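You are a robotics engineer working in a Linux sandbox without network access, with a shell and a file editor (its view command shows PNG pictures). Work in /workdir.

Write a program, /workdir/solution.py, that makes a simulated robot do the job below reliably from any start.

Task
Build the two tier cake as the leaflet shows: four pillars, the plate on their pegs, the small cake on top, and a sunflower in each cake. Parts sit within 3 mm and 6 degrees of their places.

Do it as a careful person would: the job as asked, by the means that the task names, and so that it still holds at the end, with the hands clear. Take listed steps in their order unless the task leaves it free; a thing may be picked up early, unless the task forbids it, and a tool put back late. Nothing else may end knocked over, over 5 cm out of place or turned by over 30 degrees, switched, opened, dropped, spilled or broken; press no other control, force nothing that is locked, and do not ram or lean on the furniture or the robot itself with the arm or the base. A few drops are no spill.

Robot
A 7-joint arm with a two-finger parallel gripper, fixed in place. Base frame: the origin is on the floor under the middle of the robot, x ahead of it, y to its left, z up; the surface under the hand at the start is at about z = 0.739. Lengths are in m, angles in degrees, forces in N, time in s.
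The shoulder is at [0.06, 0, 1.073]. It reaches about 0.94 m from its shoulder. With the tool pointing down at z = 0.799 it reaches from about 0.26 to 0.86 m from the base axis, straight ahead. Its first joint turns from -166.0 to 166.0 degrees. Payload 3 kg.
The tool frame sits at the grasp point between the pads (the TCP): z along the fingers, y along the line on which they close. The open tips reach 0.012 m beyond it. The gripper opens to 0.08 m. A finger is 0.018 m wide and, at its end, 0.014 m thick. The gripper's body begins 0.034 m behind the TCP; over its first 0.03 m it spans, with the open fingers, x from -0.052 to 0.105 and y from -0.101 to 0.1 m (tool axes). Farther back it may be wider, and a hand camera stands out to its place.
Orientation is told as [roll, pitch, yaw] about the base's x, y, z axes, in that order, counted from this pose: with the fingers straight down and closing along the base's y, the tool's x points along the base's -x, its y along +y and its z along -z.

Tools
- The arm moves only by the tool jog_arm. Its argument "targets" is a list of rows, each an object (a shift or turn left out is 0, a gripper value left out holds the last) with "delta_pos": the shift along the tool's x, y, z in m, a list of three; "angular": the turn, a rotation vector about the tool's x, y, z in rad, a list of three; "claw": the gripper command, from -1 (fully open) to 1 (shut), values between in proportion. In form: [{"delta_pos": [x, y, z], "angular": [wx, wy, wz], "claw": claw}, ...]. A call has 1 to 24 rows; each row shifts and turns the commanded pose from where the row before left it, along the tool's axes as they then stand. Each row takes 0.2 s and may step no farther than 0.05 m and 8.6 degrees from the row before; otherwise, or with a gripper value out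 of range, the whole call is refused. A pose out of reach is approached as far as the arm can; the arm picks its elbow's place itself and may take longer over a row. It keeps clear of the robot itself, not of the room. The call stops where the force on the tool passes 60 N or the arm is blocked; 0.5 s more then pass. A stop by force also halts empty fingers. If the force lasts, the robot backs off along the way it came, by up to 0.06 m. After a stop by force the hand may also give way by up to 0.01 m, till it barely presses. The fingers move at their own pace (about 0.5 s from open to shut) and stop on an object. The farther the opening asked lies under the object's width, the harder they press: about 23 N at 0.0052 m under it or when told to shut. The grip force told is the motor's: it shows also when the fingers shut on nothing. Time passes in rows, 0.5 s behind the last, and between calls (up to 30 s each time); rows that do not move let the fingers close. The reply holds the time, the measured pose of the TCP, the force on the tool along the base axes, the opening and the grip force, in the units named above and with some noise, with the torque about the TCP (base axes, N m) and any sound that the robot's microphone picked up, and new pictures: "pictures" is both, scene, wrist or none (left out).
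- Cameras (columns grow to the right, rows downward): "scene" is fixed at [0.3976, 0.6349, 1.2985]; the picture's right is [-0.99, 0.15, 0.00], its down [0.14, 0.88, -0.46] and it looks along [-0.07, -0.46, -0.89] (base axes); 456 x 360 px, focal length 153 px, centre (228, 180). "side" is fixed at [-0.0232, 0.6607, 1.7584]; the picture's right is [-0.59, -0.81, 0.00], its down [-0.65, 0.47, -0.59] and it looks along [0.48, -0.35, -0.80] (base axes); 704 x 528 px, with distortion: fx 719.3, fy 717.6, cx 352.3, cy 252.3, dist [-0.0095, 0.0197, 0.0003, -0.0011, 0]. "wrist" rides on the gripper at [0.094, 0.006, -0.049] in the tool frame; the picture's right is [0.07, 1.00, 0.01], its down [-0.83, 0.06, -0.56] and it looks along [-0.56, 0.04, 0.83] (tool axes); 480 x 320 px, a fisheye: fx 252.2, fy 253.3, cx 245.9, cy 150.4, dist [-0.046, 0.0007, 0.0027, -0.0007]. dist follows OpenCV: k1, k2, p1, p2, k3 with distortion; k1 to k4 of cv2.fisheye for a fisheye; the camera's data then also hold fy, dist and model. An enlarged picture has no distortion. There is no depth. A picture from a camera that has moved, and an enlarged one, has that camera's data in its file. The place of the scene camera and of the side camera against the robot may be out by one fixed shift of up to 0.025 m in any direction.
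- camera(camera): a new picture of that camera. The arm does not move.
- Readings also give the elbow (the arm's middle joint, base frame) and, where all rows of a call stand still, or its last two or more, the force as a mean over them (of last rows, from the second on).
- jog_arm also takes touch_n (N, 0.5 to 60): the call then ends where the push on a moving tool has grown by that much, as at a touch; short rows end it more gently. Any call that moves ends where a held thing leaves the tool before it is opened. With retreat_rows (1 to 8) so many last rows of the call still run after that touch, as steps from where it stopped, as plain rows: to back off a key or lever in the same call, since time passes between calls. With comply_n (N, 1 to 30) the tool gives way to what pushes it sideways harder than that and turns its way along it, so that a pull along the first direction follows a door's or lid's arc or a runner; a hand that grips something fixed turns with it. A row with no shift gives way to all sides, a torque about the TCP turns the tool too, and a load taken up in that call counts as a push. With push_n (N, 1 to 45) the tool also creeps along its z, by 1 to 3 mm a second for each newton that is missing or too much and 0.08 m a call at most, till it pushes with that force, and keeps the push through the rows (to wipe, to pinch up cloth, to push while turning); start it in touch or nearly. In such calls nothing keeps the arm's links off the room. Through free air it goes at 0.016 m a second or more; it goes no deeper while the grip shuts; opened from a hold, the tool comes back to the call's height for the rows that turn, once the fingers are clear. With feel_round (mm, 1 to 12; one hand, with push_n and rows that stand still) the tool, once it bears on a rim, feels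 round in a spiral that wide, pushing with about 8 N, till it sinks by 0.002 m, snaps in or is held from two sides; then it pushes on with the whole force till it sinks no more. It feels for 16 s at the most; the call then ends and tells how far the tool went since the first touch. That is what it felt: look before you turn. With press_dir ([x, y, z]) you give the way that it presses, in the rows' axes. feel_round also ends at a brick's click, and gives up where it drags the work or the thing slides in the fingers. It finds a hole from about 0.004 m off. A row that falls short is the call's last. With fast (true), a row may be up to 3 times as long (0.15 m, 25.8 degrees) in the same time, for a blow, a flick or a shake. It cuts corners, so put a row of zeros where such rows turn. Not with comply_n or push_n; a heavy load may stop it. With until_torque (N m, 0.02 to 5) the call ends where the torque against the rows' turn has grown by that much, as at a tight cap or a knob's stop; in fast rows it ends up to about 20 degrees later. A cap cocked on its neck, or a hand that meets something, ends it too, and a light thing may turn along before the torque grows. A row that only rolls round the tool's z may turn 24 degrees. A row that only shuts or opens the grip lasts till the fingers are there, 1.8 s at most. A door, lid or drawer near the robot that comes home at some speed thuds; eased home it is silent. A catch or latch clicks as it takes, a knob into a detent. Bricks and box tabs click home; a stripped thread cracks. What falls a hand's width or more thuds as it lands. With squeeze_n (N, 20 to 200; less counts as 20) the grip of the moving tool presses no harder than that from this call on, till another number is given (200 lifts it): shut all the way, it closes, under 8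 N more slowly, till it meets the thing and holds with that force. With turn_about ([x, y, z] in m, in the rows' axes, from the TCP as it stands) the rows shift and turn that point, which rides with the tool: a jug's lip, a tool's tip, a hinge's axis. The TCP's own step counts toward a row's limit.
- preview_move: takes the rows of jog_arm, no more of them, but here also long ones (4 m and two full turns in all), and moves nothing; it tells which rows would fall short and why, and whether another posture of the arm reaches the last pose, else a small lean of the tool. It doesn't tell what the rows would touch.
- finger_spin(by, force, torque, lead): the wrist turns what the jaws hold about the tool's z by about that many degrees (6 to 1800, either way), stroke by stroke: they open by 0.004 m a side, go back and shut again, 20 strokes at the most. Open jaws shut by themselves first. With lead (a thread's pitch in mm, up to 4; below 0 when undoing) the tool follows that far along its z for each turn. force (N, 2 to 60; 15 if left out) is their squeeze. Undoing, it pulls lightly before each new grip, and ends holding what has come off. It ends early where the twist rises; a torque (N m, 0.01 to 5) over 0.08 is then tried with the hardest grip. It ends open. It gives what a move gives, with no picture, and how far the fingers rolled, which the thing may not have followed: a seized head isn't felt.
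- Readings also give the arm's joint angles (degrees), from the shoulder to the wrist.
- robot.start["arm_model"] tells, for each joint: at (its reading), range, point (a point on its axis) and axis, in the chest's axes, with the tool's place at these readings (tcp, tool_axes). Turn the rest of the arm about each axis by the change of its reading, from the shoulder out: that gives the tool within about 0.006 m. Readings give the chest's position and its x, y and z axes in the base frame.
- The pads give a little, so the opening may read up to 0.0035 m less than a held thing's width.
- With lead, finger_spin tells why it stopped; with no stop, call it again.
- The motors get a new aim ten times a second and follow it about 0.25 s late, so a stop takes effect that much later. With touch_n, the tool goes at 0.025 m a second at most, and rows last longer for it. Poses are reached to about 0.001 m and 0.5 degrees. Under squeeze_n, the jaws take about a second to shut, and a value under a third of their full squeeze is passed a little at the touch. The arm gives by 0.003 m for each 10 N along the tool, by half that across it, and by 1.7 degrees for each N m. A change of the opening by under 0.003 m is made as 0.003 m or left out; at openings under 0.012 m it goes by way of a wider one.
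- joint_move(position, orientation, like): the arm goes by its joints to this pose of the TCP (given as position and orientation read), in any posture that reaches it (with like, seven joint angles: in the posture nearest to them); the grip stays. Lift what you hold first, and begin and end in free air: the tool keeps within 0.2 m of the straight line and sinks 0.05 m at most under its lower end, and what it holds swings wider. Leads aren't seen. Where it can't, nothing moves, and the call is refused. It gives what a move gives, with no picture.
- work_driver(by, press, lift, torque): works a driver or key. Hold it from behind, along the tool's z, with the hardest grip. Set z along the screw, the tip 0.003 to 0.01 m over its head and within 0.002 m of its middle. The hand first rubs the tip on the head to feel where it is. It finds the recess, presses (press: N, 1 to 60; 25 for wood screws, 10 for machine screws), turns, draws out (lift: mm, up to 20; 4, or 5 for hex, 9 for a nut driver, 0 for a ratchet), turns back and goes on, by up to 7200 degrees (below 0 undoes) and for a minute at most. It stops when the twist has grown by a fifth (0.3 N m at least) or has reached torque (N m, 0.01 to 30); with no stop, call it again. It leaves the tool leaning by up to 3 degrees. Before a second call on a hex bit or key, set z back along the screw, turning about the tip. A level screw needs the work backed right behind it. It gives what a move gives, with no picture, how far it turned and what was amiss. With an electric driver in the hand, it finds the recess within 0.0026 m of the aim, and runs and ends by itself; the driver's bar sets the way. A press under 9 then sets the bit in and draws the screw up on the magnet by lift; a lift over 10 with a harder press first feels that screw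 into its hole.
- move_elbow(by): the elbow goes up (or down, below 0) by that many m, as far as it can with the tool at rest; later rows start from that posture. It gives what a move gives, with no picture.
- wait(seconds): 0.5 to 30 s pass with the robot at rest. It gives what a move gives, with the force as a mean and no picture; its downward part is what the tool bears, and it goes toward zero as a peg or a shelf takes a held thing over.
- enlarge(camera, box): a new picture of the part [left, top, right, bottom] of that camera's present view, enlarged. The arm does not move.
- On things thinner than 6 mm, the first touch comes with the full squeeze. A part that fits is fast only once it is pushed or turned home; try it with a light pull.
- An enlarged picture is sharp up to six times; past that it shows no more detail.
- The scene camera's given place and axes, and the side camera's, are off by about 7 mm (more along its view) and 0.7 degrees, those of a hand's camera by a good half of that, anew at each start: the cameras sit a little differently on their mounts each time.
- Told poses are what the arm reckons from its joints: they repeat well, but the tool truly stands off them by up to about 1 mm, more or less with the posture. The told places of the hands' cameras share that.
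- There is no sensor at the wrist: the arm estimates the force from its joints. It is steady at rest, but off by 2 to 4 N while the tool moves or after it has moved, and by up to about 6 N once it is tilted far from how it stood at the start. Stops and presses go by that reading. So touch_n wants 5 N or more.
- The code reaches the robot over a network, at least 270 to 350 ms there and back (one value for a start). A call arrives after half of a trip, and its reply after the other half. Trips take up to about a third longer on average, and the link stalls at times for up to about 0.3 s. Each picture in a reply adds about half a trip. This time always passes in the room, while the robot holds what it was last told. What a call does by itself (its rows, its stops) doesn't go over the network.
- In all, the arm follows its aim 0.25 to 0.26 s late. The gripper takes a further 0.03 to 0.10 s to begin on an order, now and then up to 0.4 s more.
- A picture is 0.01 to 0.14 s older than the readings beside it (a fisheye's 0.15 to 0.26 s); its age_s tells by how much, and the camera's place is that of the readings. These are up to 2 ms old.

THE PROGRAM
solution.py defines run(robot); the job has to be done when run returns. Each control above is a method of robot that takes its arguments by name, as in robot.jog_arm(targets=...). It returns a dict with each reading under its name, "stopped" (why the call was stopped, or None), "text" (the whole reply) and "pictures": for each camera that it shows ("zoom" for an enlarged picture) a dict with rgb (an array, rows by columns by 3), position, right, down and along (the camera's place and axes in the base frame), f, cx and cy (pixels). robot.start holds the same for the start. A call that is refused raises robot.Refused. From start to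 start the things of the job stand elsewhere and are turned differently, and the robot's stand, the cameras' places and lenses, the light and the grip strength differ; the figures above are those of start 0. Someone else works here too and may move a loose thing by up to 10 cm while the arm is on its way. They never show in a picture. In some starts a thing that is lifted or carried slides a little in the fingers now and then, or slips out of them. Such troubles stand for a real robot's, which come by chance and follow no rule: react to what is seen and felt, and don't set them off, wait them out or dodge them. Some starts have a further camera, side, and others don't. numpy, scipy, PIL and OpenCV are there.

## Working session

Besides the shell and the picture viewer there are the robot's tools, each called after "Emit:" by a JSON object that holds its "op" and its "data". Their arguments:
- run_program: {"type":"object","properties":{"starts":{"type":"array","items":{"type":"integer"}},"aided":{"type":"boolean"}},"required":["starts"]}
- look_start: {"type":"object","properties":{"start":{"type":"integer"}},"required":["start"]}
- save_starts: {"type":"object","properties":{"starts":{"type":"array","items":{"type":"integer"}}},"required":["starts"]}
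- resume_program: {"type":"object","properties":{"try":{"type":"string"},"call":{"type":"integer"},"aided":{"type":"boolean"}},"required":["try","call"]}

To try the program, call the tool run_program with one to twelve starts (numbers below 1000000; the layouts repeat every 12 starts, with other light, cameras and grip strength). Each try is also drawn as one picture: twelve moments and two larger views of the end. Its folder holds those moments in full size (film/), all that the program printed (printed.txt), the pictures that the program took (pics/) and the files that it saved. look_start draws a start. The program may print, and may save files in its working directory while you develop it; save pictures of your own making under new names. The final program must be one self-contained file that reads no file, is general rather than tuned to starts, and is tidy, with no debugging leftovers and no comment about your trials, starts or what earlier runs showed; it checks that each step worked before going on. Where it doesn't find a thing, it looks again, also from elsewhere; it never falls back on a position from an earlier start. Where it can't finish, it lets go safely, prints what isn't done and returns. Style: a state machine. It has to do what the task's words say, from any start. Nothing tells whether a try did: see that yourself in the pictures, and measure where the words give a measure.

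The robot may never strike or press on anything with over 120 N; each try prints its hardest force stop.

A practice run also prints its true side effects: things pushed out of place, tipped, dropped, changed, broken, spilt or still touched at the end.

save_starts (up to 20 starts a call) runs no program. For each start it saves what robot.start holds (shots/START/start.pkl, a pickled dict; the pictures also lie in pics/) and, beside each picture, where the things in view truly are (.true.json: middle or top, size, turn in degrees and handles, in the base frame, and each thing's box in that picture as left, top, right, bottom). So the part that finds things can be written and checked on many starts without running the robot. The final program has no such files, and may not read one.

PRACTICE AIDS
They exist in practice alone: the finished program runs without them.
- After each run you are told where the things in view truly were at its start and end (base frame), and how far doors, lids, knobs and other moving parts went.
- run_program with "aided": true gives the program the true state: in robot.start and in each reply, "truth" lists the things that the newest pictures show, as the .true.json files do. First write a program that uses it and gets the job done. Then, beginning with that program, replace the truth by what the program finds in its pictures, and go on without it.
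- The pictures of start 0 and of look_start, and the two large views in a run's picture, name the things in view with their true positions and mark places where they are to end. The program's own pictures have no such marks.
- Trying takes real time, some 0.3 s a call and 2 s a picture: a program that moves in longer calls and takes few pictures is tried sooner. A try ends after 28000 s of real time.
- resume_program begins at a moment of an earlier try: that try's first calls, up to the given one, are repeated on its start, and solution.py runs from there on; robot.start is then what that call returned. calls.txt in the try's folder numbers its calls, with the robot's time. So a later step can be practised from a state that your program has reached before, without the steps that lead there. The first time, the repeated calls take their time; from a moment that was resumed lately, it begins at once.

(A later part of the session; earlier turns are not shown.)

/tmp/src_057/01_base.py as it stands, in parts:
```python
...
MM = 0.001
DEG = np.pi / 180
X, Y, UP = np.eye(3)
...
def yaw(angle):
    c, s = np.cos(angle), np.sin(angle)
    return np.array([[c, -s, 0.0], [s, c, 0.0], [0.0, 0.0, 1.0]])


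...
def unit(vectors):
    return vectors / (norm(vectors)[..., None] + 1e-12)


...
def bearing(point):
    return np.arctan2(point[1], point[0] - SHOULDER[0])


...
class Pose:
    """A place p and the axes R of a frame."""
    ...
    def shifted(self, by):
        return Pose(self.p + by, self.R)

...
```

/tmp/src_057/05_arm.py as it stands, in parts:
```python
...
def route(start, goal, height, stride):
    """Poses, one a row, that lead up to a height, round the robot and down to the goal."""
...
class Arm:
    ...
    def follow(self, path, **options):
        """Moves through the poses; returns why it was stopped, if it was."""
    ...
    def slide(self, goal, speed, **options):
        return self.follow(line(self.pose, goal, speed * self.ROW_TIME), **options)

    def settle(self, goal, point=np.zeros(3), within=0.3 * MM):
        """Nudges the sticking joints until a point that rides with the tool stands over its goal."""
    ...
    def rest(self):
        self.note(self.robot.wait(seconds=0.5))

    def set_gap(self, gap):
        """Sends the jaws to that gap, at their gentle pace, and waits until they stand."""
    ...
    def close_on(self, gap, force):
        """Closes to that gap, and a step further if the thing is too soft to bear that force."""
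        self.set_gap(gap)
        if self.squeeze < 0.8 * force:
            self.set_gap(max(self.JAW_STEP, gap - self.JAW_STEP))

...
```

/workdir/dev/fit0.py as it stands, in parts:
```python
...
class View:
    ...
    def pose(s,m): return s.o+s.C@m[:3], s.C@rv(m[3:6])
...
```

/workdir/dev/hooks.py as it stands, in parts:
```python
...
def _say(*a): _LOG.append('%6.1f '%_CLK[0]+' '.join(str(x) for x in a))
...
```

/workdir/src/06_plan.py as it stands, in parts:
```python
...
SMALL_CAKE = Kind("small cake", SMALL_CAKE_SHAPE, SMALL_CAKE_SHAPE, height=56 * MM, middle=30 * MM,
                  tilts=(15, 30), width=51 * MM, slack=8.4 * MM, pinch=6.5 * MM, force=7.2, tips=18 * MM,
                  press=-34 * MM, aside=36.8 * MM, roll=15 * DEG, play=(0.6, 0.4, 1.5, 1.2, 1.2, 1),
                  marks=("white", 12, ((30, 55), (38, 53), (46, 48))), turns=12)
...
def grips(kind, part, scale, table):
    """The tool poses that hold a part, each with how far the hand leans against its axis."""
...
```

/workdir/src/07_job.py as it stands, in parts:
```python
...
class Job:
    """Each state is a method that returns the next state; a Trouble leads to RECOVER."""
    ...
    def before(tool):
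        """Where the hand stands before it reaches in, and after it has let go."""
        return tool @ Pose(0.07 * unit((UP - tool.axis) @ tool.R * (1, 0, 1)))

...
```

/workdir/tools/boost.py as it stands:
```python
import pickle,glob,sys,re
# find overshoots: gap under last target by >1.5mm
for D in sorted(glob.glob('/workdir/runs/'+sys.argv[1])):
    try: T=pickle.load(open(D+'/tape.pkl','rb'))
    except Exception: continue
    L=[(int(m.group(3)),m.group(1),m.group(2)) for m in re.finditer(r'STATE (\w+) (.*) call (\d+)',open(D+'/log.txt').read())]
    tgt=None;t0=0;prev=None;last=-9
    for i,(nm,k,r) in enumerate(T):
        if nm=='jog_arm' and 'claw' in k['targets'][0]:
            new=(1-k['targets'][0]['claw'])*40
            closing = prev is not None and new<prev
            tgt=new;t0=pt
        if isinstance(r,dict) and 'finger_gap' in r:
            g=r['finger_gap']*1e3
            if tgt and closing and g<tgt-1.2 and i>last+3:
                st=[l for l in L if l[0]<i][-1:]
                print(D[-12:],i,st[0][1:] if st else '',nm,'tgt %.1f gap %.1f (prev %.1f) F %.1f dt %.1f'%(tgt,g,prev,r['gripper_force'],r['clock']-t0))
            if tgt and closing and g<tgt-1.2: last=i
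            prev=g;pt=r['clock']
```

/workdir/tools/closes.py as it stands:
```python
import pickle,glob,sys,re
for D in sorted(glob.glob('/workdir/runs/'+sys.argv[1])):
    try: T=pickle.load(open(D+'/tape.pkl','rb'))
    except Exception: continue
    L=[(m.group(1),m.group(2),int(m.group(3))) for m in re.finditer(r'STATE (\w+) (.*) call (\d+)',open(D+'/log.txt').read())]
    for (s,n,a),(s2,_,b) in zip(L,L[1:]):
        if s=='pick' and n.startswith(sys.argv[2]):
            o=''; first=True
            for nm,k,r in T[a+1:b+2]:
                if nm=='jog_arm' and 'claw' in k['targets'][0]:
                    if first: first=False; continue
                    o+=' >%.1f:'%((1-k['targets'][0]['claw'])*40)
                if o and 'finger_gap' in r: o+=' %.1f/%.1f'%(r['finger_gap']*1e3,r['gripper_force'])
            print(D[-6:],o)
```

```bash
cd /workdir && cat src/02_shapes.py && echo ------- && cat dev/d12.py && echo ------ && cat dev/d19.py && echo ----- && cat dev/hooks.py && cat dev/stop.py
```

```text
# --------------------------------------------------------------------------------------- shapes
# Sizes are those of the nominal kit, in mm; the scale of the kit at hand is measured.

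TINTS = {
    "white": lambda r, g, b: 2 * np.minimum(r, b) - np.maximum(r, b),
    "dark": lambda r, g, b: -(r + g) / 2,
    "green": lambda r, g, b: 1.5 * g - r,
    "leaf": lambda r, g, b: g - np.maximum(r, b),
    "yellow": lambda r, g, b: 1.5 * g - b,
    "warm": lambda r, g, b: r - b,
    "red": lambda r, g, b: r - 1.5 * g,
}


@dataclass(frozen=True, eq=False)
class Turned:
    """A solid of revolution that has more of a tint than what lies behind it."""
    profile: tuple               # (radius, height) from the foot up; a single pair is a disc
    tint: str
    shown: tuple = (-999, 999)   # the heights between which its outline counts
    rough: float = 0.0           # how far the true outline strays from the smooth one
    at: Pose = Pose()            # its pose within the thing, in nominal metres
    contrary: float = 0.0        # how much an edge counts with more of the tint outside it

    def corners(self):
        first, last = self.profile[0][1], self.profile[-1][1]
        return np.array([(0, first), *self.profile, (0, last + 1e-3)]).T * MM

    def hull(self):
        return self.at.outward(np.vstack([(r + self.rough) * circle(24) + z * UP
                                          for r, z in self.profile]) * MM)

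    def outline(self, eye):
        """Points of the silhouette seen from the eye, and their outward normals."""
        eye = self.at.inward(eye)
        r, z = self.corners()
        lengths = np.hypot(np.diff(r), np.diff(z))
        out, up = np.diff(z) / lengths, -np.diff(r) / lengths
        pieces = []
        for k in range(1, len(r) - 1):
            ring = circle(int(24 + r[k] / (0.4 * MM)))
            points = r[k] * ring + z[k] * UP
            below, above = out[k - 1] * ring + up[k - 1] * UP, out[k] * ring + up[k] * UP
            rim = ((eye - points) * below).sum(1) * ((eye - points) * above).sum(1) < 0
            across = ring if len(self.profile) == 1 else below + above
            pieces.append((points[rim], np.cross(UP, ring)[rim], across[rim]))
        for k in np.flatnonzero(out > 0.01):
            graze = (r[k] - up[k] * (eye[2] - z[k]) / out[k]) / (norm(eye[:2]) + 1e-9)
            for side in (-1, 1) if abs(graze) < 1 else ():
                way = yaw(np.arctan2(eye[1], eye[0]) + side * np.arccos(graze)) @ X
                a, b = r[k] * way + z[k] * UP, r[k + 1] * way + z[k + 1] * UP
                points = np.linspace(a, b, 3 + int(lengths[k] / (1.5 * MM)))[1:-1]
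                pieces.append(np.broadcast_arrays(points, b - a, out[k] * way + up[k] * UP))
        points, along, across = (np.vstack(column) for column in zip(*pieces))
        normals = unit(np.cross(points - eye, along))
        normals *= np.sign((normals * across).sum(1))[:, None]
        depths = np.linspace(-1, 1, 60)[:, None, None] * np.hypot(r.max(), np.ptp(z))
        rays = points + 0.5 * MM * normals + depths * unit(points - eye)
        covered = (norm(rays[..., :2]) < np.interp(rays[..., 2], z, r, 0, 0)).any(0)
        keep = ~covered & (points[:, 2] > self.shown[0] * MM) & (points[:, 2] < self.shown[1] * MM)
        return self.at.outward(points[keep]), normals[keep] @ self.at.R.T


@dataclass(frozen=True, eq=False)
class Petals(Turned):
    """A ring of eleven pointed petals; the profile runs from a petal's shoulders to its tip."""
    half_width: float = 0.0

    def outline(self, eye):
        (base, low), (tip, high) = self.profile
        ends = np.array([[(base, side * self.half_width, low), (tip, 0, high)] @ yaw(k * 2 * np.pi / 11)
                         for k in range(11) for side in (-1, 1)]) * MM
        shoulders, tips = self.at.outward(np.repeat(ends, 6, axis=0)).swapaxes(0, 1)
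        points = shoulders + np.tile(np.linspace(0, 0.85, 6), len(ends))[:, None] * (tips - shoulders)
        normals = unit(np.cross(points - eye, tips - shoulders))
        normals *= np.sign((normals * (tips - tips.mean(0))).sum(1))[:, None]
        facing = abs(unit(eye - points) @ self.at.axis) > 0.25
        return points[facing], normals[facing]


@dataclass(frozen=True, eq=False)
class Ribs(Turned):
    """Strands of icing that run up along the profile, one at each of the angles."""
    radii: tuple = ()
    angles: tuple = ()

    def outline(self, eye):
        eye, ways = self.at.inward(eye), np.array([[yaw(angle) @ X] for angle in self.angles])
        r, z, radii = ndimage.zoom(np.c_[self.profile, self.radii].T * MM, (1, 4), order=1)[..., None]
        middles = r * ways + z * UP
        along, rays = unit(np.gradient(middles, axis=1)), unit(eye - middles)
        facing = (np.cross(np.cross(UP, ways), along) * rays).sum(2) > 0.4
        normals = np.multiply.outer((-1, 1), unit(np.cross(along, rays)))
        return (self.at.outward(np.vstack((middles + radii * normals)[:, facing])),
                np.vstack(normals[:, facing]) @ self.at.R.T)


def placed(shape, pose):
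    return tuple(replace(solid, at=pose @ solid.at) for solid in shape)


PEG_CIRCLE = 63 * MM * circle(4)


def four(shape):
    return sum((placed(shape, Pose(point)) for point in PEG_CIRCLE), ())


TUBE = (Turned(((11.6, -14), (11.6, -0.3)), "green", shown=(-13, 1)),)
SOCKET = (Turned(((10.1, -3), (10.1, 0)), "white", shown=(-0.5, 1)), Turned(((5, -2),), "dark"))
LARGE_CAKE = TUBE + four(SOCKET)
HEART = (Turned(((17.1, 36.7), (17.1, 46.4), (15.6, 49.3), (12, 50.2), (2, 51.3)), "dark"),)
ROUND_FLOWER = HEART + (Turned(((40.7, 41),), "yellow", rough=3.5),)
FLOWER_SHAPE = HEART + (
    Petals(((40.25, 41.05), (45.15, 42.05)), "yellow", half_width=5),
    Petals(((38.85, 41), (41.75, 41.45)), "yellow", half_width=3.6, at=Pose(R=yaw(np.pi))))
FLOWER_BACK = (Turned(((27.2, 33.3),), "green"),)
FACE_DOWN = Pose(51.3 * MM * UP, rotation(np.pi * X))
STEM = Turned(((4, 2), (4, 33), (17, 37), (42, 41), (17, 42)), "leaf", shown=(3, 32))
WHOLE_PILLAR = (Turned(((3, 0), (4.9, 3), (4.9, 32.3), (10.1, 32.3), (10.1, 35.6), (7.7, 40.5),
                        (7.7, 84), (10.1, 87.5), (10.1, 91.3), (3.7, 91.3), (3.7, 96), (2.8, 97.6)),
                       "white", contrary=0.6),)
PILLAR_SHAPE = (replace(WHOLE_PILLAR[0], shown=(33, 99)),)
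PILLAR_TOP = Turned(((10.1, 91.3),), "white", contrary=1.0)
PLATE_RIM = (Turned(((78.4, 0.5), (78.4, 6)), "white"),)
PLATE_SHAPE = PLATE_RIM + four((Turned(((4.25, 6),), "dark"),)) + (Turned(((3.9, 35),), "dark"),)
SMALL_CAKE_SHAPE = (Turned(((72.7, 0), (72.7, 2.7), (61, 2.7), (63, 25), (55, 45), (36, 56)), "warm",
                           shown=(-1, 2.8)),
                    Turned(((57.3, 2.8), (58.8, 12), (57.5, 22), (54.7, 32), (48.5, 40)), "red",
                           shown=(0, 14), rough=1))
ICING = Ribs(((57.9, 27.5), (55.8, 39.2), (50.3, 47.6), (43.4, 52.2), (35.2, 54.4), (27.5, 53.9)), "white",
             rough=0.5, radii=(5.1, 5, 4.6, 3.9, 3.2, 2.7))
LARGE_CAKE_BODY = Turned(((138, -95), (122, -76), (118, -56), (112, -37), (100, -18), (75, 0)), "warm")
LARGE_CAKE_HEIGHT = 95.3 * MM
LEAFLET = np.vstack([lattice((0.42 * z - 6, -245, z), (185, 245, z)) for z in range(0, 261, 10)]) * MM


def finger_hulls(gap):
    """The tip and the shank of either finger, in the tool frame."""
    tip = lattice((-10, -1, -10), (10, 16, 13))
    shank = np.vstack([lattice((-10, 7, -9), (10, 17, -9)), lattice((-13, 14, -36), (13, 40, -36))])
    return [(part * MM + gap / 2 * Y) * (1, side, 1) for side in (-1, 1) for part in (tip, shank)]


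-------

def _cake(rec):
    for e in rec.tape[::-1]:
        for t in e[2].get('truth') or []:
            if t['name'].startswith('red'): return t
def _grip(t,roll=15,tips=18,off=0,aside=36.8):
    S=t['size'][0]/.1455; part=Pose((*t['centre'][:2],t['foot_top_z'][0]),yaw((t['yaw']+19+off)*DEG))
    K=replace(SMALL_CAKE,roll=roll*DEG,tips=tips*MM,aside=aside*MM)
    return min([g for g,_ in grips(K,part,S,0)][::2],key=strain),S
class _Exp:
    def __init__(s,rec): s.rec=rec; s.arm=Arm(rec)
    def claw(s,g,**k):
        return s.arm.note(s.rec.jog_arm(targets=[{"claw":float(1-g/.04)}]+[{"delta_pos":[0,0,0]}]*2,**k))
    def run(s):
        a=s.arm; g,S=_grip(_cake(s.rec)); w=51*MM*S
        a.set_gap(w+8.4*MM); a.follow(route(a.pose,Job.before(g),1.02,.045)); a.slide(g,.02,touch_n=9); s.rec.camera(camera='wrist')
        for rep in range(9):
            for name,k in (('sq20',dict(squeeze_n=20)),('free',dict(squeeze_n=200))):
                s.claw(w+8.4*MM,**k); a.rest(); a.rest(); s.claw(w-6*MM,**k); o=[]
                for i in range(8): o.append('%.1f/%.0f'%((a.gap-w)/MM+6,a.squeeze)); a.rest()
                _say('EXP',name,*o)
        a.set_gap(w+8.4*MM); a.slide(Job.before(g),.04); s.rec.camera(camera='wrist')
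_START=_Exp
------

def _cake(rec):
    for e in rec.tape[::-1]:
        for t in e[2].get('truth') or []:
            if t['name'].startswith('red'): return t
def _grip(t,roll=15,tips=18,off=0,aside=36.8,idx=None):
    S=t['size'][0]/.1455; part=Pose((*t['centre'][:2],t['foot_top_z'][0]),yaw(off*DEG))
    K=replace(SMALL_CAKE,roll=roll*DEG,tips=tips*MM,aside=aside*MM)
    G=[g for g,_ in grips(K,part,S,0)]
    if idx is None: idx=int(np.argmin([strain(g) for g in G]))
    return G[idx],S,idx
class _Exp:
    def __init__(s,rec): s.rec=rec; s.arm=Arm(rec)
    def at(s,u):
        s.arm.rest(); s.rec.camera(camera='wrist'); return (s.arm.pose.p-_cake(s.rec)['centre'])@u*1e3
    def run(s):
        a=s.arm; g,S,idx=_grip(_cake(s.rec)); a.follow(route(a.pose,Job.before(g),1.02,.045))
        for roll,tips in ((15,14),(15,18),(15,22),(15,26),(15,30),(22,20),(22,24),(28,24),(15,18)):
            s.rec.camera(camera='wrist'); t=_cake(s.rec)
            aside=(47*np.cos(roll*DEG)+12*np.sin(roll*DEG))/S
            g,S,_=_grip(t,roll,tips,0,aside,idx); u=unit((g.p-t['centre'])*(1,1,0))
            a.slide(g.shifted(.04*UP),.04); a.slide(g,.02,touch_n=9); a.settle(g,within=.7*MM); o=[s.at(u)]
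            d=9 if tips<25 and roll<20 else 14
            for k in (-1,1):
                a.slide(g.shifted(k*d*MM*u),.01); o.append(s.at(u))
            _say('EXP',roll,tips,'aside %.1f'%(aside*S),np.round(o,1),'play %.1f'%(o[2]-o[1]),'tcp z %.1f'%((a.pose.p[2]-t['foot_top_z'][0])*1e3),'tilt',_cake(s.rec)['tilt'])
            back=(np.array(_cake(s.rec)['centre'])-t['centre'])@u
            a.slide(a.pose.shifted(-((o[2]-o[1])*MM+back)*u),.01); a.slide(g,.02); a.slide(g.shifted(.04*UP),.04)
_START=_Exp
-----


# ======================= DEV HOOKS =======================
import pickle as _pk, time as _time, traceback as _tb
np.set_printoptions(precision=2,suppress=True,linewidth=250)
_LOG=[]; _CLK=[0.]; _TRUTH={}
def _say(*a): _LOG.append('%6.1f '%_CLK[0]+' '.join(str(x) for x in a))
_print=print
def print(*a): _say('PRINT',*a)
class _Rec:
    def __init__(s,r): s.r=r; s.start=r.start; s.Refused=r.Refused; s.tape=[('start',None,s.strip(r.start))]; s.truth(r.start)
    def strip(s,r): return dict(r,pictures={k:{a:b for a,b in p.items() if a!='rgb'} for k,p in r.get('pictures',{}).items()})
    def truth(s,r):
        for t in r.get('truth') or []:
            L=_TRUTH.setdefault(t['name'],[]); c=np.array(t['centre'])
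            if not any(norm(c-x)<.0016 for x in L):
                L.append(c)
                if _CLK[0]>0: _say('    true',t['name'],t['centre'],'yaw',t['yaw'],'tilt',t['tilt'],t['foot_top_z'])
    def __getattr__(s,n):
        def call(**k):
            r=getattr(s.r,n)(**k); s.tape.append((n,k,s.strip(r))); _CLK[0]=r.get('clock',_CLK[0])
            if 'position' in r:
                extra=[l for l in r['text'].split('\n') if l.split(':')[0] not in('clock','position','orientation','wrist_force','moment','finger_gap','gripper_force','joint angles','elbow','chest position','chest axes','mean force','stops so far',"joints allow a turn about the tool's z of")]
                _say(' #%d'%(len(s.tape)-1),n[:4],len(k.get('targets',[])),{a:b for a,b in k.items() if a not in('targets','position','orientation','like')} or '',r['position'],r['orientation'],'F',r['wrist_force'],'gap',r['finger_gap'],r['gripper_force'],(r['stopped'] or '')[:60],[e for e in extra if not e.startswith('stopped')] or '','j%d,%d'%(r['joint angles'][0],r['joint angles'][2]))
            elif n=='preview_move' and 'short' in r['text']: _say('  preview',r['text'][:200])
            s.truth(r); return r
        return call
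def _report(F):
    d={}
    for t in F.traces: d.setdefault(t.solid.profile[0][0],[]).append(t)
    return f"q {F.quality:.2f} p {F.pose.p*1e3} tilt {swing(UP,F.pose.axis)[:2]/DEG} hd {F.pose.heading/DEG:.1f} "+' '.join(f"{k}:{agreement(v):.2f}/{sum(len(t.sure) for t in v)}" for k,v in d.items())
_sq=squashed; _SQ=[0]
def squashed(p,c,s): _SQ[0]=s; return _sq(p,c,s)
_fit=fit; _NF=[0]; _ONFIT=[]; _GF=[]
def fit(shape,scale,guesses,views,*a,**k):
    import sys
    F=_fit(shape,scale,guesses,views,*a,**k); _NF[0]+=1; who=sys._getframe(1).f_code.co_name.replace('fit_held','check_grip')
    if who=='fit_part': who=sys._getframe(3).f_code.co_name
    who=who.replace('fit_loose','inspect')
    F.sq=_SQ[0]@_SQ[0]
    if len(a)<4 or not np.any(a[3]): _say('  fit%d'%_NF[0],who,_report(F),'moved',(F.pose.p-guesses[0].p)*1e3)
    if who=='check_grip': _GF.append((F.error,_NF[0],F.sq,F.quality))
    for f in _ONFIT: f(_NF[0],who,F,(shape,scale,guesses,views)+a,k)
    return F
_fp=fit_part
def fit_part(*a):
    n=_NF[0]; F=_fp(*a)
    if _NF[0]>n+1: _say('  dented',_report(F),'sq %.3f'%F.sq)
    return F
def _wrap(name):
    f=getattr(Job,name)
    def g(s,*a,**k):
        if name!='check_grip':
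            _say('STATE',name,s.step and s.step.name,'call',len(s.robot.tape)-1)
            if name in('find','carry','insert','release','pick','verify','recover'):
                d={k:v for k,v in s.__dict__.items() if k not in('robot','arm','eye','chart','spots','built','unhook','shape','kind')}; d['_over']=s.kind is OVERTURNED; d['_ang']=s.shape and getattr(s.shape[-1],'angles',())
                _SNAP[len(s.robot.tape)-1]=(name,_flat(d),_flat({k.name:v for k,v in s.spots.items()}),_flat({STEPS.index(k):v for k,v in s.built.items()}),_flat(s.eye.mount),_flat(s.eye.bracket),s.chart and (s.chart.fixtures,s.chart.clearings))
        r=f(s,*a,**k)
        if name=='calibrate': _say('  CAL',s.cake.p*1e3,s.cake.heading/DEG,'S %.4f'%s.scale,'table %.4f'%s.table,s.eye.mount.p*1e3,rotation_vector(s.eye.mount.R)/DEG)
        if name=='sweep':
            for kk,sp in s.spots.items(): _say('  SPOTS',kk.name,[(p.p*1e3).round().astype(int).tolist() for p in sp])
        if name=='check_grip' and s.held: _say('  held',s.held.p*1e3,'axis',s.held.axis[:2]/DEG,'tcp in part',s.held.inverse().p*1e3/s.scale,'err %.2f fit%d sq %.3f q %.2f'%min(_GF),'%d/%d'%(_GF.index(min(_GF)),len(_GF))); _GF.clear()
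        return r
    g.__name__=name; setattr(Job,name,g)
_SNAP={}
def _flat(x): return ('P',x.p,x.R) if isinstance(x,Pose) else {k:_flat(v) for k,v in x.items()} if isinstance(x,dict) else [_flat(v) for v in x] if isinstance(x,list) else x
def _full(x): return Pose(x[1],x[2]) if isinstance(x,tuple) and len(x)==3 and isinstance(x[0],str) else {k:_full(v) for k,v in x.items()} if isinstance(x,dict) else [_full(v) for v in x] if isinstance(x,list) else x
for _n,_f in list(vars(Job).items()):
    if _n=='check_grip' or (callable(_f) and (_f.__doc__ or '').split(':')[0].isupper()): _wrap(_n)
def _resume(rec,blob):
    name,d,spots,built,mount,bracket,fix=_pk.loads(__import__('zlib').decompress(blob))
    rec.start=rec.wait(seconds=.5)
    j=Job(rec); j.__dict__.update(_full(d)); j.spots={k:_full(spots[k.name]) for k in(FLOWER,PILLAR,PLATE,SMALL_CAKE)}
    j.built={STEPS[k]:_full(v) for k,v in built.items()}; j.eye.mount=_full(mount); j.eye.bracket=_full(bracket)
    j.chart=Chart([],j.table,j.scale); j.chart.fixtures,j.chart.clearings=fix if isinstance(fix,tuple) else (fix,[]); j.kind=OVERTURNED if getattr(j,'_over',0) else j.step.kind; j.unhook=getattr(j,name)
    j.shape=j.kind.shape+(replace(ICING,angles=j._ang),) if getattr(j,'_ang',0) else j.kind.shape if j.kind is SMALL_CAKE else j.kind.close_shape(0,0,0)
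    return j
_START=Job
def run(robot):
    rec=_Rec(robot)
    try: _START(rec).run()
    except StopIteration: pass
    except Exception: _say('CRASH',_tb.format_exc())
    finally:
        if not hasattr(type(robot),'offline_tape'):
            open('log.txt','w').write('\n'.join(_LOG)+'\n'); _pk.dump(rec.tape,open('tape.pkl','wb')); _pk.dump(_SNAP,open('snap.pkl','wb'))

_find0=Job.find
def find(s):
    if s.step is STEPS[-1]: s.robot.camera(camera='wrist'); return None
    return _find0(s)
Job.find=find
```

```bash
cd /workdir && ls runs | sed 's/_start.*//' | uniq -c | tail -8; python tools/closes.py '059_*' small; python tools/boost.py '059_*' | tail -20
```

```text
      1 053
      1 054
      3 055
     12 056
     12 057
      1 058
     12 059
      1 060
art124  >43.4: 45.2/13.6 41.6/32.3 44.6/9.1 43.6/5.9 43.4/4.7 >40.2: 41.5/8.3 41.5/7.7 41.3/7.4 41.3/7.8
art125  >44.2: 46.3/11.3 45.2/4.8 45.1/5.7 >41.0: 42.8/10.0 42.6/9.4 42.6/8.8 42.4/8.7
art126  >44.4: 45.1/4.2 44.8/3.4 44.8/3.5 >41.2: 42.4/6.2 42.4/5.5 42.4/5.8 42.4/5.7
art127  >46.9: 51.5/16.7 48.2/12.1 48.0/12.1 47.7/10.3 47.7/10.5
art128  >43.6: 45.4/9.7 44.6/5.6 44.5/4.0 >40.4: 41.9/10.1 41.8/9.2 41.8/9.0 41.8/9.6
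art129  >43.1: 45.5/17.4 44.2/6.9 44.2/6.6 44.0/6.6 44.0/5.9
art130  >45.3: 47.4/14.6 46.5/11.0 46.5/10.1 46.0/9.0 46.0/9.4
art131  >46.4: 49.5/17.1 48.3/9.3 48.4/9.9 48.4/9.5 48.4/9.2
art132  >46.4: 48.5/11.3 48.1/8.9 48.1/8.6 47.9/8.6 47.9/7.9
art133  >43.6: 46.2/13.3 44.1/4.4 44.1/3.8 >40.4: 41.7/8.7 41.7/7.8 41.4/7.5 41.4/7.3
art134  >45.5: 48.2/17.2 45.9/5.9 45.9/5.6 >42.3: 43.4/10.0 43.4/10.8 43.4/11.1 43.4/10.4
art135  >45.0: 48.5/13.1 47.7/12.1 47.6/11.5 47.7/11.7 47.7/11.1
059_start124 365 ('pick', 'small cake on the plate') wait tgt 43.4 gap 41.6 (prev 45.2) F 32.3 dt 3.3
059_start124 375 ('carry', 'small cake on the plate') jog_arm tgt 40.2 gap 38.2 (prev 41.3) F 31.7 dt 12.8
059_start129 419 ('pick', 'sunflower in the small cake') jog_arm tgt 28.0 gap 24.2 (prev 46.0) F 19.2 dt 2.0
059_start131 98 ('pick', 'sunflower in the large cake') jog_arm tgt 30.2 gap 26.6 (prev 46.9) F 19.8 dt 2.4
059_start133 94 ('pick', 'sunflower in the large cake') jog_arm tgt 28.3 gap 24.9 (prev 45.6) F 18.6 dt 2.8
059_start133 405 ('pick', 'sunflower in the small cake') jog_arm tgt 28.3 gap 24.6 (prev 45.3) F 17.9 dt 2.2
059_start135 95 ('pick', 'sunflower in the large cake') wait tgt 29.2 gap 26.3 (prev 30.0) F 17.2 dt 3.2
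059_start135 410 ('pick', 'sunflower in the small cake') jog_arm tgt 29.2 gap 26.5 (prev 46.5) F 18.1 dt 2.7
```

```bash
cd /workdir && tools/lg 059_start124 'STATE pick small' 'STATE insert' | cut -c1-210 | head -70; cat tools/lg; cat tools/boost.py; cat tools/res.py
```

```text
 608.4 STATE pick small cake on the plate call 356
 611.3 #358 3 {'squeeze_n': 20} [0.4499 0.0018 1.0421] [0.1 0.1 0.4] F [0.3 -0.5 -0.5] gap 0.0584 0.0 |0.0584 0.0
 615.2 #360 8 [0.5162 0.0893 0.8545] [15.1 0.3 11.0] F [-1.0 -0.2 -0.5] gap 0.0584 0.1 |0.0584 0.0
 616.5 fit94 pick q 0.86 p [505.26 143.88 758.71] tilt [-0.09 0.43] hd 26.0 72.7:0.93/113 57.3:0.71/82 moved [0.21 0.34 0.01]
 622.7 #363 24 t9 [0.5122 0.1089 0.7881] [15.1 0.3 10.9] F [0.0 -1.4 0.5] gap 0.0582 0.1
 624.7 #364 3 {'squeeze_n': 20} [0.5119 0.1094 0.788] [14.7 0.4 11.0] F [-0.8 -0.8 0.6] gap 0.0452 13.6 |0.0416 32.3 |0.0446 9.1 |0.0436 5.9 |0.0434 4.7
 632.8 #369 3 {'squeeze_n': 20} [0.5119 0.1092 0.7879] [14.8 0.5 11.0] F [-0.2 -2.0 0.0] gap 0.0415 8.3
 632.8 true red velvet top tier [0.506 0.144 0.789] yaw -24.0 tilt 0 [0.761 0.817] |0.0415 7.7
 637.5 #371 9 [0.5128 0.1086 0.8383] [14.8 0.5 11.0] F [-0.2 -0.3 -2.8] gap 0.0413 7.4
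 637.5 true red velvet top tier [0.507 0.143 0.839] yaw -24.0 tilt 1 [0.811 0.868]
 637.5 STATE carry small cake on the plate call 371 |0.0413 7.8
 638.8 held [-2.12 27.37 36.57] axis [ 0.48 13.82] tcp in part [-10.91 -34.53 29.54] err 0.41 fit96 sq 0.206 q 0.82 1/2
 642.8 #375 24 [0.5082 0.1637 0.9916] [14.5 0.7 16.6] F [-1.7 -1.0 -2.7] gap 0.0382 31.7 LEFT r12
 642.8 true red velvet top tier [0.499 0.197 0.992] yaw -18.0 tilt 4 [0.959 1.024]
 648.9 #376 22 [0.3198 0.4885 0.9925] [13.6 0.6 51.6] F [0.6 -0.6 -1.6] gap 0.0406 2.9
 648.9 true red velvet top tier [0.292 0.511 0.989] yaw 21.0 tilt 3 [0.957 1.021] |0.0406 2.8
 650.2 fit97 locate_cake q 0.98 p [343.86 462.35 824.76] tilt [-0. 0.01] hd 36.3 78.4:0.96/147 4.25:0.94/78 3.9:0.84/27 moved [0.5 0.51 0. ]
 653.0 #379 7 [0.3701 0.4386 0.9921] [14.2 0.5 51.7] F [0.4 -1.3 -0.4] gap 0.0406 2.5
 653.0 true red velvet top tier [0.343 0.461 0.989] yaw 21.0 tilt 3 [0.957 1.021] |0.0406 2.5
 654.3 held [-2.32 28.46 38.13] axis [ 2.59 10.74] tcp in part [-10.71 -34.26 32.89] err 0.29 fit99 sq 0.175 q 0.84 1/2
 654.3 STATE insert small cake on the plate call 381
#!/bin/bash
# lg run [from-pattern] [to-pattern]
sed -n "/${2:-CAL}/,\${p;/${3:-ZZZ}/q}" /workdir/runs/$1/log.txt | sed -E "s/ wait 0 .* gap/ w/; s/stopped in row ([0-9]+): the held thing left.*/LEFT r\1/; s/stopped in row ([0-9]+): the force on the tool changed.*/TOUCH r\1/; s/\{'touch_n': ([0-9]+)\}/t\1/; s/ +j-?[0-9]+,-?[0-9]+$//; s/\['stops so.*N'\]//; s/, / /g; s/  +/ /g; s/ jog_//" | awk '/ w /{printf " |%s %s",$4,$5; next}{printf "\n%s",substr($0,1,170)}END{print ""}'
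import pickle,glob,sys,re
# find overshoots: gap under last target by >1.5mm
for D in sorted(glob.glob('/workdir/runs/'+sys.argv[1])):
    try: T=pickle.load(open(D+'/tape.pkl','rb'))
    except Exception: continue
    L=[(int(m.group(3)),m.group(1),m.group(2)) for m in re.finditer(r'STATE (\w+) (.*) call (\d+)',open(D+'/log.txt').read())]
    tgt=None;t0=0;prev=None;last=-9
    for i,(nm,k,r) in enumerate(T):
        if nm=='jog_arm' and 'claw' in k['targets'][0]:
            new=(1-k['targets'][0]['claw'])*40
            closing = prev is not None and new<prev
            tgt=new;t0=pt
        if isinstance(r,dict) and 'finger_gap' in r:
            g=r['finger_gap']*1e3
            if tgt and closing and g<tgt-1.2 and i>last+3:
                st=[l for l in L if l[0]<i][-1:]
                print(D[-12:],i,st[0][1:] if st else '',nm,'tgt %.1f gap %.1f (prev %.1f) F %.1f dt %.1f'%(tgt,g,prev,r['gripper_force'],r['clock']-t0))
            if tgt and closing and g<tgt-1.2: last=i
            prev=g;pt=r['clock']
import glob,sys,re
for D in sorted(glob.glob('/workdir/runs/'+sys.argv[1]+'_*'),key=lambda d:int(d.split('start')[1])):
    L=open(D+'/log.txt').read().split('\n')
    print(D.split('/')[-1],'|'.join(' '.join(l.split()).replace('PRINT ','')[:110] for l in L if ('PRINT' in l and 'PRINT done' not in l) or 'CRASH' in l))
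```

```bash
cd /workdir && cat > dev/d20.py <<'E'

def _cake(rec):
    for e in rec.tape[::-1]:
        for t in e[2].get('truth') or []:
            if t['name'].startswith('red'): return t
class _Exp:
    def __init__(s,rec): s.rec=rec; s.arm=Arm(rec)
    def cake(s):
        s.rec.camera(camera='wrist'); return _cake(s.rec)
    def run(s):
        a=s.arm; t=_cake(s.rec); S=t['size'][0]/.1455; z0=t['foot_top_z'][0]
        V=[(15,18,36.8,51),(22,20,37.5,51),(22,24,37.5,49),(28,22,38,49)]
        for n in range(8):
            roll,tips,aside,width=V[n%4]
            t=s.cake(); part=Pose((*t['centre'][:2],z0),yaw(bearing(t['centre'])))
            K=replace(SMALL_CAKE,roll=roll*DEG,tips=tips*MM,aside=aside*MM)
            G=[g for g,_ in grips(K,part,S,0)]
            want=yaw(bearing(t['centre'])+(60,105,150,-60,-105,-150,15,-15)[n]*DEG)@X
            g=min([g for g in G if unit((g.p-part.p)*(1,1,0))@want>.995],key=strain)
            w=width*MM*S
            a.set_gap(w+9*MM); a.follow(route(a.pose,Job.before(g),1.0 if n==0 else 0,.045)); st=a.slide(g,.02,touch_n=9); a.settle(g,within=.7*MM)
            t1=s.cake(); i0=len(s.rec.tape)
            a.close_on(w-6.5*MM,7.2)
            for i in range(3): a.rest()
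            t2=s.cake()
            a.slide(a.pose.shifted(.05*UP),.03); a.rest(); t3=s.cake(); p=a.pose
            for k in (1,-1,0): a.slide(p.shifted(k*.03*X+.01*UP*abs(k)),.08); a.rest()
            t4=s.cake()
            o=['%.1f/%.0f'%(e[2]['finger_gap']*1e3/S,e[2]['gripper_force']) if 'claw' not in str(e[1]) else '>%.1f/%.0f'%(e[2]['finger_gap']*1e3/S,e[2]['gripper_force']) for e in s.rec.tape[i0:] if 'finger_gap' in e[2] and e[0]!='camera']
            d=lambda u,v:(np.array(u['centre'])-v['centre'])@want*1e3
            _say('EXP',roll,tips,'S%.3f'%S,'stop' if st else '','in %.1f close %.1f'%(d(t1,t),d(t2,t1)),'tilt',t3['tilt'],t4['tilt'],'dz %.0f %.0f'%((t3['centre'][2]-t2['centre'][2])*1e3,(t4['centre'][2]-t2['centre'][2])*1e3),*o)
            a.slide(g,.02,touch_n=9); a.set_gap(w+9*MM); a.slide(Job.before(g),.04)
_START=_Exp
E
./mk dev/d20.py
```

```text
(no output)
```

Emit:
{"op": "run_program", "data": {"starts": [124,121,112,129], "aided": true}}

```text
start 124: the program ran to its end; ended at 298 s after 191 calls; force stops 0; side effects: tc upper on the floor; tc upper broken; picture: runs/061_start124/film.png
truly, at the start (base frame, m): large lemon ring cake middle [0.342, 0.462, 0.779], turned -9.0 degrees; white cake pillar middle [0.063, 0.554, 0.786], turned -100.0 degrees; white cake pillar middle [0.102, 0.587, 0.786], turned -93.0 degrees; white cake pillar middle [0.142, 0.62, 0.786], turned -42.0 degrees; white cake pillar middle [0.181, 0.653, 0.786], turned 56.0 degrees; sunflower pick middle [-0.078, 0.668, 0.757], turned 119.0 degrees; white separator plate middle [0.629, 0.292, 0.75], turned -54.0 degrees; red velvet top tier middle [0.505, 0.143, 0.788], turned -23.0 degrees; sunflower pick middle [0.095, 0.822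, 0.757], turned 95.0 degrees; round riser middle [0.51, 0.135, 0.747], turned -48.0 degrees
truly, at the end (base frame, m): large lemon ring cake middle [0.342, 0.462, 0.779], turned -9.0 degrees; white cake pillar middle [0.063, 0.554, 0.786], turned -100.0 degrees; white cake pillar middle [0.102, 0.587, 0.786], turned -93.0 degrees; white cake pillar middle [0.142, 0.62, 0.786], turned -42.0 degrees; white cake pillar middle [0.181, 0.653, 0.786], turned 56.0 degrees; sunflower pick middle [-0.078, 0.668, 0.757], turned 119.0 degrees; white separator plate middle [0.629, 0.292, 0.75], turned -54.0 degrees; red velvet top tier middle [0.366, 0.084, 0.014], turned 4.0 degrees; sunflower pick middle [0.095, 0.822, 0.757], turned 95.0 degrees; round riser middle [0.51, 0.135, 0.747], turned -48.0 degrees

start 121: the program ran to its end; ended at 382 s after 234 calls; force stops 0; side effects: tc upper broken; picture: runs/061_start121/film.png
truly, at the start (base frame, m): large lemon ring cake middle [0.258, 0.486, 0.792], turned -120.0 degrees; white cake pillar middle [0.016, 0.559, 0.799], turned 161.0 degrees; white cake pillar middle [0.043, 0.603, 0.799], turned -120.0 degrees; white cake pillar middle [0.071, 0.647, 0.799], turned 130.0 degrees; white cake pillar middle [0.098, 0.691, 0.799], turned 61.0 degrees; sunflower pick middle [-0.081, 0.785, 0.771], turned 35.0 degrees; white separator plate middle [0.593, 0.377, 0.764], turned -36.0 degrees; red velvet top tier middle [0.416, 0.163, 0.801], turned 147.0 degrees; sunflower pick middle [0.218, 0.854, 0.771], turned 47.0 degrees; pillar block middle [0.057, 0.625, 0.764], turned -32.0 degrees
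truly, at the end (base frame, m): large lemon ring cake middle [0.258, 0.486, 0.792], turned -120.0 degrees; white cake pillar middle [0.016, 0.559, 0.799], turned 161.0 degrees; white cake pillar middle [0.043, 0.603, 0.799], turned -120.0 degrees; white cake pillar middle [0.071, 0.647, 0.799], turned 130.0 degrees; white cake pillar middle [0.098, 0.691, 0.799], turned 61.0 degrees; sunflower pick middle [-0.081, 0.785, 0.771], turned 35.0 degrees; white separator plate middle [0.593, 0.377, 0.764], turned -36.0 degrees; red velvet top tier middle [0.495, 0.2, 0.789], turned 147.0 degrees; sunflower pick middle [0.218, 0.854, 0.771], turned 47.0 degrees; round riser middle [0.399, 0.183, 0.76], turned -20.0 degrees; leaflet middle [0.706, 0.564, 0.872], turned -44.0 degrees

start 112: the program ran to its end; ended at 357 s after 225 calls; force stops 0; side effects: none; picture: runs/061_start112/film.png
truly, at the start (base frame, m): large lemon ring cake middle [0.343, 0.462, 0.779], turned -9.0 degrees; white cake pillar middle [0.063, 0.554, 0.786], turned -100.0 degrees; white cake pillar middle [0.102, 0.587, 0.786], turned -93.0 degrees; white cake pillar middle [0.142, 0.62, 0.786], turned -42.0 degrees; white cake pillar middle [0.181, 0.653, 0.786], turned 56.0 degrees; sunflower pick middle [-0.078, 0.668, 0.757], turned 119.0 degrees; white separator plate middle [0.629, 0.292, 0.75], turned -54.0 degrees; red velvet top tier middle [0.505, 0.143, 0.788], turned -24.0 degrees; sunflower pick middle [0.096, 0.822, 0.757], turned 95.0 degrees; pillar block middle [0.122, 0.603, 0.751], turned -50.0 degrees
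truly, at the end (base frame, m): large lemon ring cake middle [0.343, 0.462, 0.779], turned -9.0 degrees; white cake pillar middle [0.063, 0.554, 0.786], turned -100.0 degrees; white cake pillar middle [0.102, 0.587, 0.786], turned -93.0 degrees; white cake pillar middle [0.142, 0.62, 0.786], turned -42.0 degrees; white cake pillar middle [0.181, 0.653, 0.786], turned 56.0 degrees; sunflower pick middle [-0.078, 0.668, 0.757], turned 119.0 degrees; white separator plate middle [0.629, 0.292, 0.75], turned -54.0 degrees; red velvet top tier middle [0.502, 0.139, 0.788], turned -26.0 degrees; sunflower pick middle [0.096, 0.822, 0.757], turned 95.0 degrees; round riser middle [0.509, 0.135, 0.747], turned -48.0 degrees; leaflet middle [0.744, 0.561, 0.858], turned -41.0 degrees

start 129: the program ran to its end; ended at 349 s after 219 calls; force stops 0; side effects: tc upper broken; picture: runs/061_start129/film.png
truly, at the start (base frame, m): large lemon ring cake middle [0.595, 0.141, 0.784], turned -98.0 degrees; white cake pillar middle [0.393, 0.366, 0.79], turned -67.0 degrees; white cake pillar middle [0.443, 0.359, 0.79], turned -132.0 degrees; white cake pillar middle [0.494, 0.352, 0.79], turned 30.0 degrees; white cake pillar middle [0.544, 0.344, 0.79], turned -17.0 degrees; sunflower pick middle [0.376, 0.478, 0.762], turned -104.0 degrees; white separator plate middle [0.636, -0.137, 0.755], turned -81.0 degrees; red velvet top tier middle [0.447, -0.283, 0.794], turned -56.0 degrees; sunflower pick middle [0.695, 0.581, 0.762], turned -8.0 degrees; round riser middle [0.449, -0.261, 0.752], turned -48.0 degrees
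truly, at the end (base frame, m): large lemon ring cake middle [0.595, 0.141, 0.784], turned -98.0 degrees; white cake pillar middle [0.393, 0.366, 0.79], turned -67.0 degrees; white cake pillar middle [0.443, 0.359, 0.79], turned -132.0 degrees; white cake pillar middle [0.494, 0.352, 0.79], turned 30.0 degrees; white cake pillar middle [0.544, 0.344, 0.79], turned -17.0 degrees; sunflower pick middle [0.376, 0.478, 0.762], turned -104.0 degrees; white separator plate middle [0.636, -0.137, 0.755], turned -81.0 degrees; red velvet top tier middle [0.452, -0.276, 0.794], turned -62.0 degrees; sunflower pick middle [0.695, 0.581, 0.762], turned -8.0 degrees; round riser middle [0.451, -0.264, 0.752], turned -48.0 degrees
```

```bash
cd /workdir && for s in 124 121 112 129; do echo $s; grep -h -A6 'CRASH' runs/061_start$s/log.txt | tail -3; grep -h EXP runs/061_start$s/log.txt | cut -c12-260; done
```

```text
124
  File "solution.py", line 1612, in run
    a.set_gap(w+9*MM); a.follow(route(a.pose,Job.before(g),1.0 if n==0 else 0,.045)); st=a.slide(g,.02,touch_n=9); a.settle(g,within=.7*MM)
                                                                                                                   ~~~~~~~~^^^^^^^^^^^^^^^^
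15 18 S0.976  in 0.0 close 0.0 tilt 2 2 dz 51 51 >47.2/17 41.0/26 45.0/3 45.0/3 >47.2/0 41.6/7 42.0/12 41.8/4 41.7/3 42.0/4 41.8/3 41.7/3 41.7/4 41.7/4 41.7/3 41.7/3 41.7/3 41.7/4 41.7/3
22 20 S0.976  in -0.8 close 0.2 tilt 4 4 dz 51 51 >46.2/16 41.8/5 45.0/5 45.0/4 >42.2/10 42.3/9 42.3/10 42.5/10 42.5/10 42.5/10 42.5/10 42.5/10 42.5/10 42.5/11 42.5/10 42.5/10 42.5/11
22 24 S0.976  in -1.4 close 4.6 tilt 4 8 dz 49 46 >45.0/13 43.4/7 43.0/5 43.5/8 43.3/7 43.3/7 43.0/5 43.0/5 43.0/5 43.0/6 43.0/5 43.3/7 43.0/5 43.1/5 43.3/6 43.0/6
28 22 S0.976 stop in -19.0 close 0.7 tilt 1 1 dz 5 5 >43.7/4 43.7/4 >40.6/5 40.6/4 40.6/4 40.6/4 40.6/4 39.7/0 39.7/0 39.7/0 39.7/0 39.7/0 39.7/0 39.7/0 39.7/0
15 18 S0.976  in 0.0 close 13.0 tilt 27 27 dz 42 43 >44.4/2 44.3/1 >42.0/5 41.6/4 41.6/3 41.6/3 41.6/2 41.6/3 41.7/4 42.0/4 41.6/3 41.6/2 41.6/3 41.6/3 41.6/3 41.6/3
22 20 S0.976  in 0.0 close 0.0 tilt 1 1 dz 0 0 >44.0/0 44.0/0 >40.9/0 40.9/0 40.9/0 40.9/0 40.9/0 40.9/0 40.9/0 40.9/0 40.9/0 40.9/0 40.9/0 40.9/0 40.9/0
121
15 18 S0.976  in 0.0 close 0.8 tilt 1 1 dz 51 51 >46.5/14 45.0/8 45.0/8 45.2/5 45.6/6 45.6/7 45.6/6 45.6/7 45.6/7 45.6/6 45.6/7 45.6/7 45.6/6 45.6/7
22 20 S0.976  in 0.0 close 4.4 tilt 2 2 dz 51 50 >47.1/16 45.4/8 45.0/7 45.6/8 45.0/7 45.2/8 45.4/8 45.3/8 45.6/10 45.3/7 45.4/8 45.6/8 45.2/7 45.6/8 45.6/9 45.2/8 45.6/9
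22 24 S0.976  in 0.0 close 1.1 tilt 3 3 dz 49 50 >46.9/17 43.7/10 43.5/9 43.5/10 43.4/10 43.4/9 43.5/9 43.5/10 43.5/10 43.5/9 43.5/9 43.5/10 43.5/9 43.5/9
28 22 S0.976  in -0.8 close -3.8 tilt 4 4 dz 50 50 >48.1/16 44.3/13 44.3/13 44.1/12 44.1/12 44.1/12 44.3/13 44.3/12 44.3/13 44.3/12 44.3/13 44.3/13 44.3/12 44.3/13
15 18 S0.976  in 0.0 close 0.5 tilt 1 1 dz 51 51 >46.3/14 45.0/8 45.0/8 45.3/6 45.4/6 45.4/6 45.4/6 45.4/6 45.4/6 45.4/6 45.4/6 45.4/6 45.3/6 45.3/7
22 20 S0.976  in 0.0 close 3.1 tilt 5 5 dz 50 50 >47.5/17 45.2/8 41.7/32 45.0/4 45.0/4 >44.1/19 44.1/19 43.9/18 43.7/18 43.7/18 43.5/17 43.5/17 43.4/16 43.3/16 43.3/16 43.3/16 43.3/15 43.3/16
22 24 S0.976  in -0.1 close 1.3 tilt 2 2 dz 50 50 >48.4/17 44.8/14 44.0/10 44.0/10 43.7/9 43.7/9 43.9/9 43.4/7 43.4/8 43.4/8 43.4/8 43.4/8 43.3/8 43.3/8 43.3/8
28 22 S0.976 stop in 66.7 close -5.9 tilt 31 31 dz 34 33 >43.9/9 43.9/9 43.7/10 43.7/10 43.7/9 44.7/14 44.7/13 44.8/13 44.7/13 44.7/13 44.7/13 44.7/13 44.7/13
112
15 18 S0.976  in 0.0 close 0.2 tilt 2 2 dz 50 51 >47.5/14 44.3/6 44.0/5 44.0/5 >41.8/10 41.5/8 41.5/8 41.5/8 41.5/8 41.5/8 41.5/8 41.5/8 41.5/8 41.5/7 41.5/8 41.5/7 41.5/7 41.5/8
22 20 S0.976  in 0.0 close 1.1 tilt 3 3 dz 49 49 >48.5/11 44.6/8 44.6/7 44.6/7 44.3/6 44.3/6 44.6/7 44.3/6 44.3/6 44.3/6 44.3/7 44.3/7 44.3/7 44.3/6 44.3/6
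22 24 S0.976  in 0.0 close 1.0 tilt 3 3 dz 50 50 >45.4/12 42.6/7 42.6/6 42.6/6 42.6/6 42.6/6 42.6/6 42.6/6 42.6/6 42.6/6 42.6/6 42.6/6 42.6/6 42.6/5
28 22 S0.976  in -1.4 close -2.8 tilt 5 5 dz 49 49 >45.9/15 43.1/8 43.1/8 43.1/7 43.1/8 42.8/7 42.8/7 42.8/6 42.8/7 42.8/7 42.8/7 42.8/7 42.8/7 42.8/7
15 18 S0.976  in 0.0 close 1.0 tilt 1 1 dz 49 49 >47.0/13 44.6/6 44.6/6 44.3/5 44.3/4 44.3/6 44.3/5 44.3/5 44.3/4 44.3/4 44.3/4 44.3/4 44.3/4 44.3/4 44.3/4
22 20 S0.976  in 0.0 close 1.4 tilt 3 3 dz 51 51 >45.4/12 44.6/7 44.8/7 44.8/8 44.8/7 44.8/8 44.6/7 44.6/7 44.6/7 44.6/7 44.6/7 44.6/7 44.6/6 44.6/7
22 24 S0.976  in 0.0 close 0.5 tilt 2 2 dz 51 50 >46.5/13 42.6/7 42.6/7 42.6/7 42.6/7 42.6/7 42.6/6 42.6/6 42.6/6 42.6/6 42.6/6 42.6/6 42.6/6 42.6/6 42.6/5
28 22 S0.976  in -2.0 close -3.1 tilt 5 5 dz 49 49 >46.7/14 43.1/11 43.1/10 42.8/10 42.8/9 42.8/9 42.8/9 42.8/8 42.8/9 43.1/10 43.1/10 43.1/10 43.1/9 43.1/10
129
15 18 S0.969  in 0.0 close -0.5 tilt 1 1 dz 49 49 >47.0/15 45.4/6 45.4/7 45.4/7 45.4/6 45.4/6 45.4/6 45.4/6 45.4/7 45.4/7 45.4/6 45.4/7 45.4/6 45.4/6
22 20 S0.969  in 0.0 close 1.9 tilt 2 2 dz 48 48 >48.6/19 45.6/11 45.4/7 45.4/6 45.4/6 45.4/7 45.4/6 45.4/7 45.4/6 45.4/6 45.4/7 45.4/7 45.4/7 45.4/6
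22 24 S0.969  in 0.0 close 0.5 tilt 3 3 dz 50 49 >45.2/16 43.3/9 43.3/9 43.3/9 43.3/10 43.3/8 43.3/9 43.3/9 43.3/9 43.3/10 43.3/9 43.3/9 43.3/9 43.3/9
28 22 S0.969  in -2.0 close -2.9 tilt 4 4 dz 49 49 >49.7/17 44.7/16 44.1/10 44.3/10 44.3/10 44.3/10 44.3/11 44.3/11 44.3/11 44.3/11 44.3/11 44.3/10 44.3/11 44.3/11 44.3/10
15 18 S0.969  in -0.6 close 1.6 tilt 1 1 dz 50 49 >45.4/8 45.2/7 45.2/7 45.2/7 45.2/7 45.2/6 45.2/7 45.2/6 45.2/6 45.2/7 45.2/6 45.2/6 45.2/6
22 20 S0.969  in 0.0 close 5.0 tilt 4 4 dz 51 51 >47.5/14 45.4/8 45.4/8 46.1/8 45.2/7 45.0/6 41.3/23 45.2/6 45.2/6 45.2/6 45.2/6 45.2/6 45.2/6 45.2/6 45.2/6
22 24 S0.969  in 0.6 close 5.0 tilt 2 3 dz 49 50 >44.5/16 43.9/8 43.9/8 44.1/8 43.9/8 43.5/8 43.1/5 43.1/6 43.1/6 43.1/6 43.1/6 43.1/6 43.1/6 43.1/6
28 22 S0.969  in 0.5 close -1.7 tilt 4 4 dz 49 49 >47.3/18 44.3/12 44.1/12 44.1/11 44.1/11 44.1/12 44.3/12 44.3/12 44.3/12 44.3/12 44.3/12 44.3/12 44.3/12 44.3/12
```

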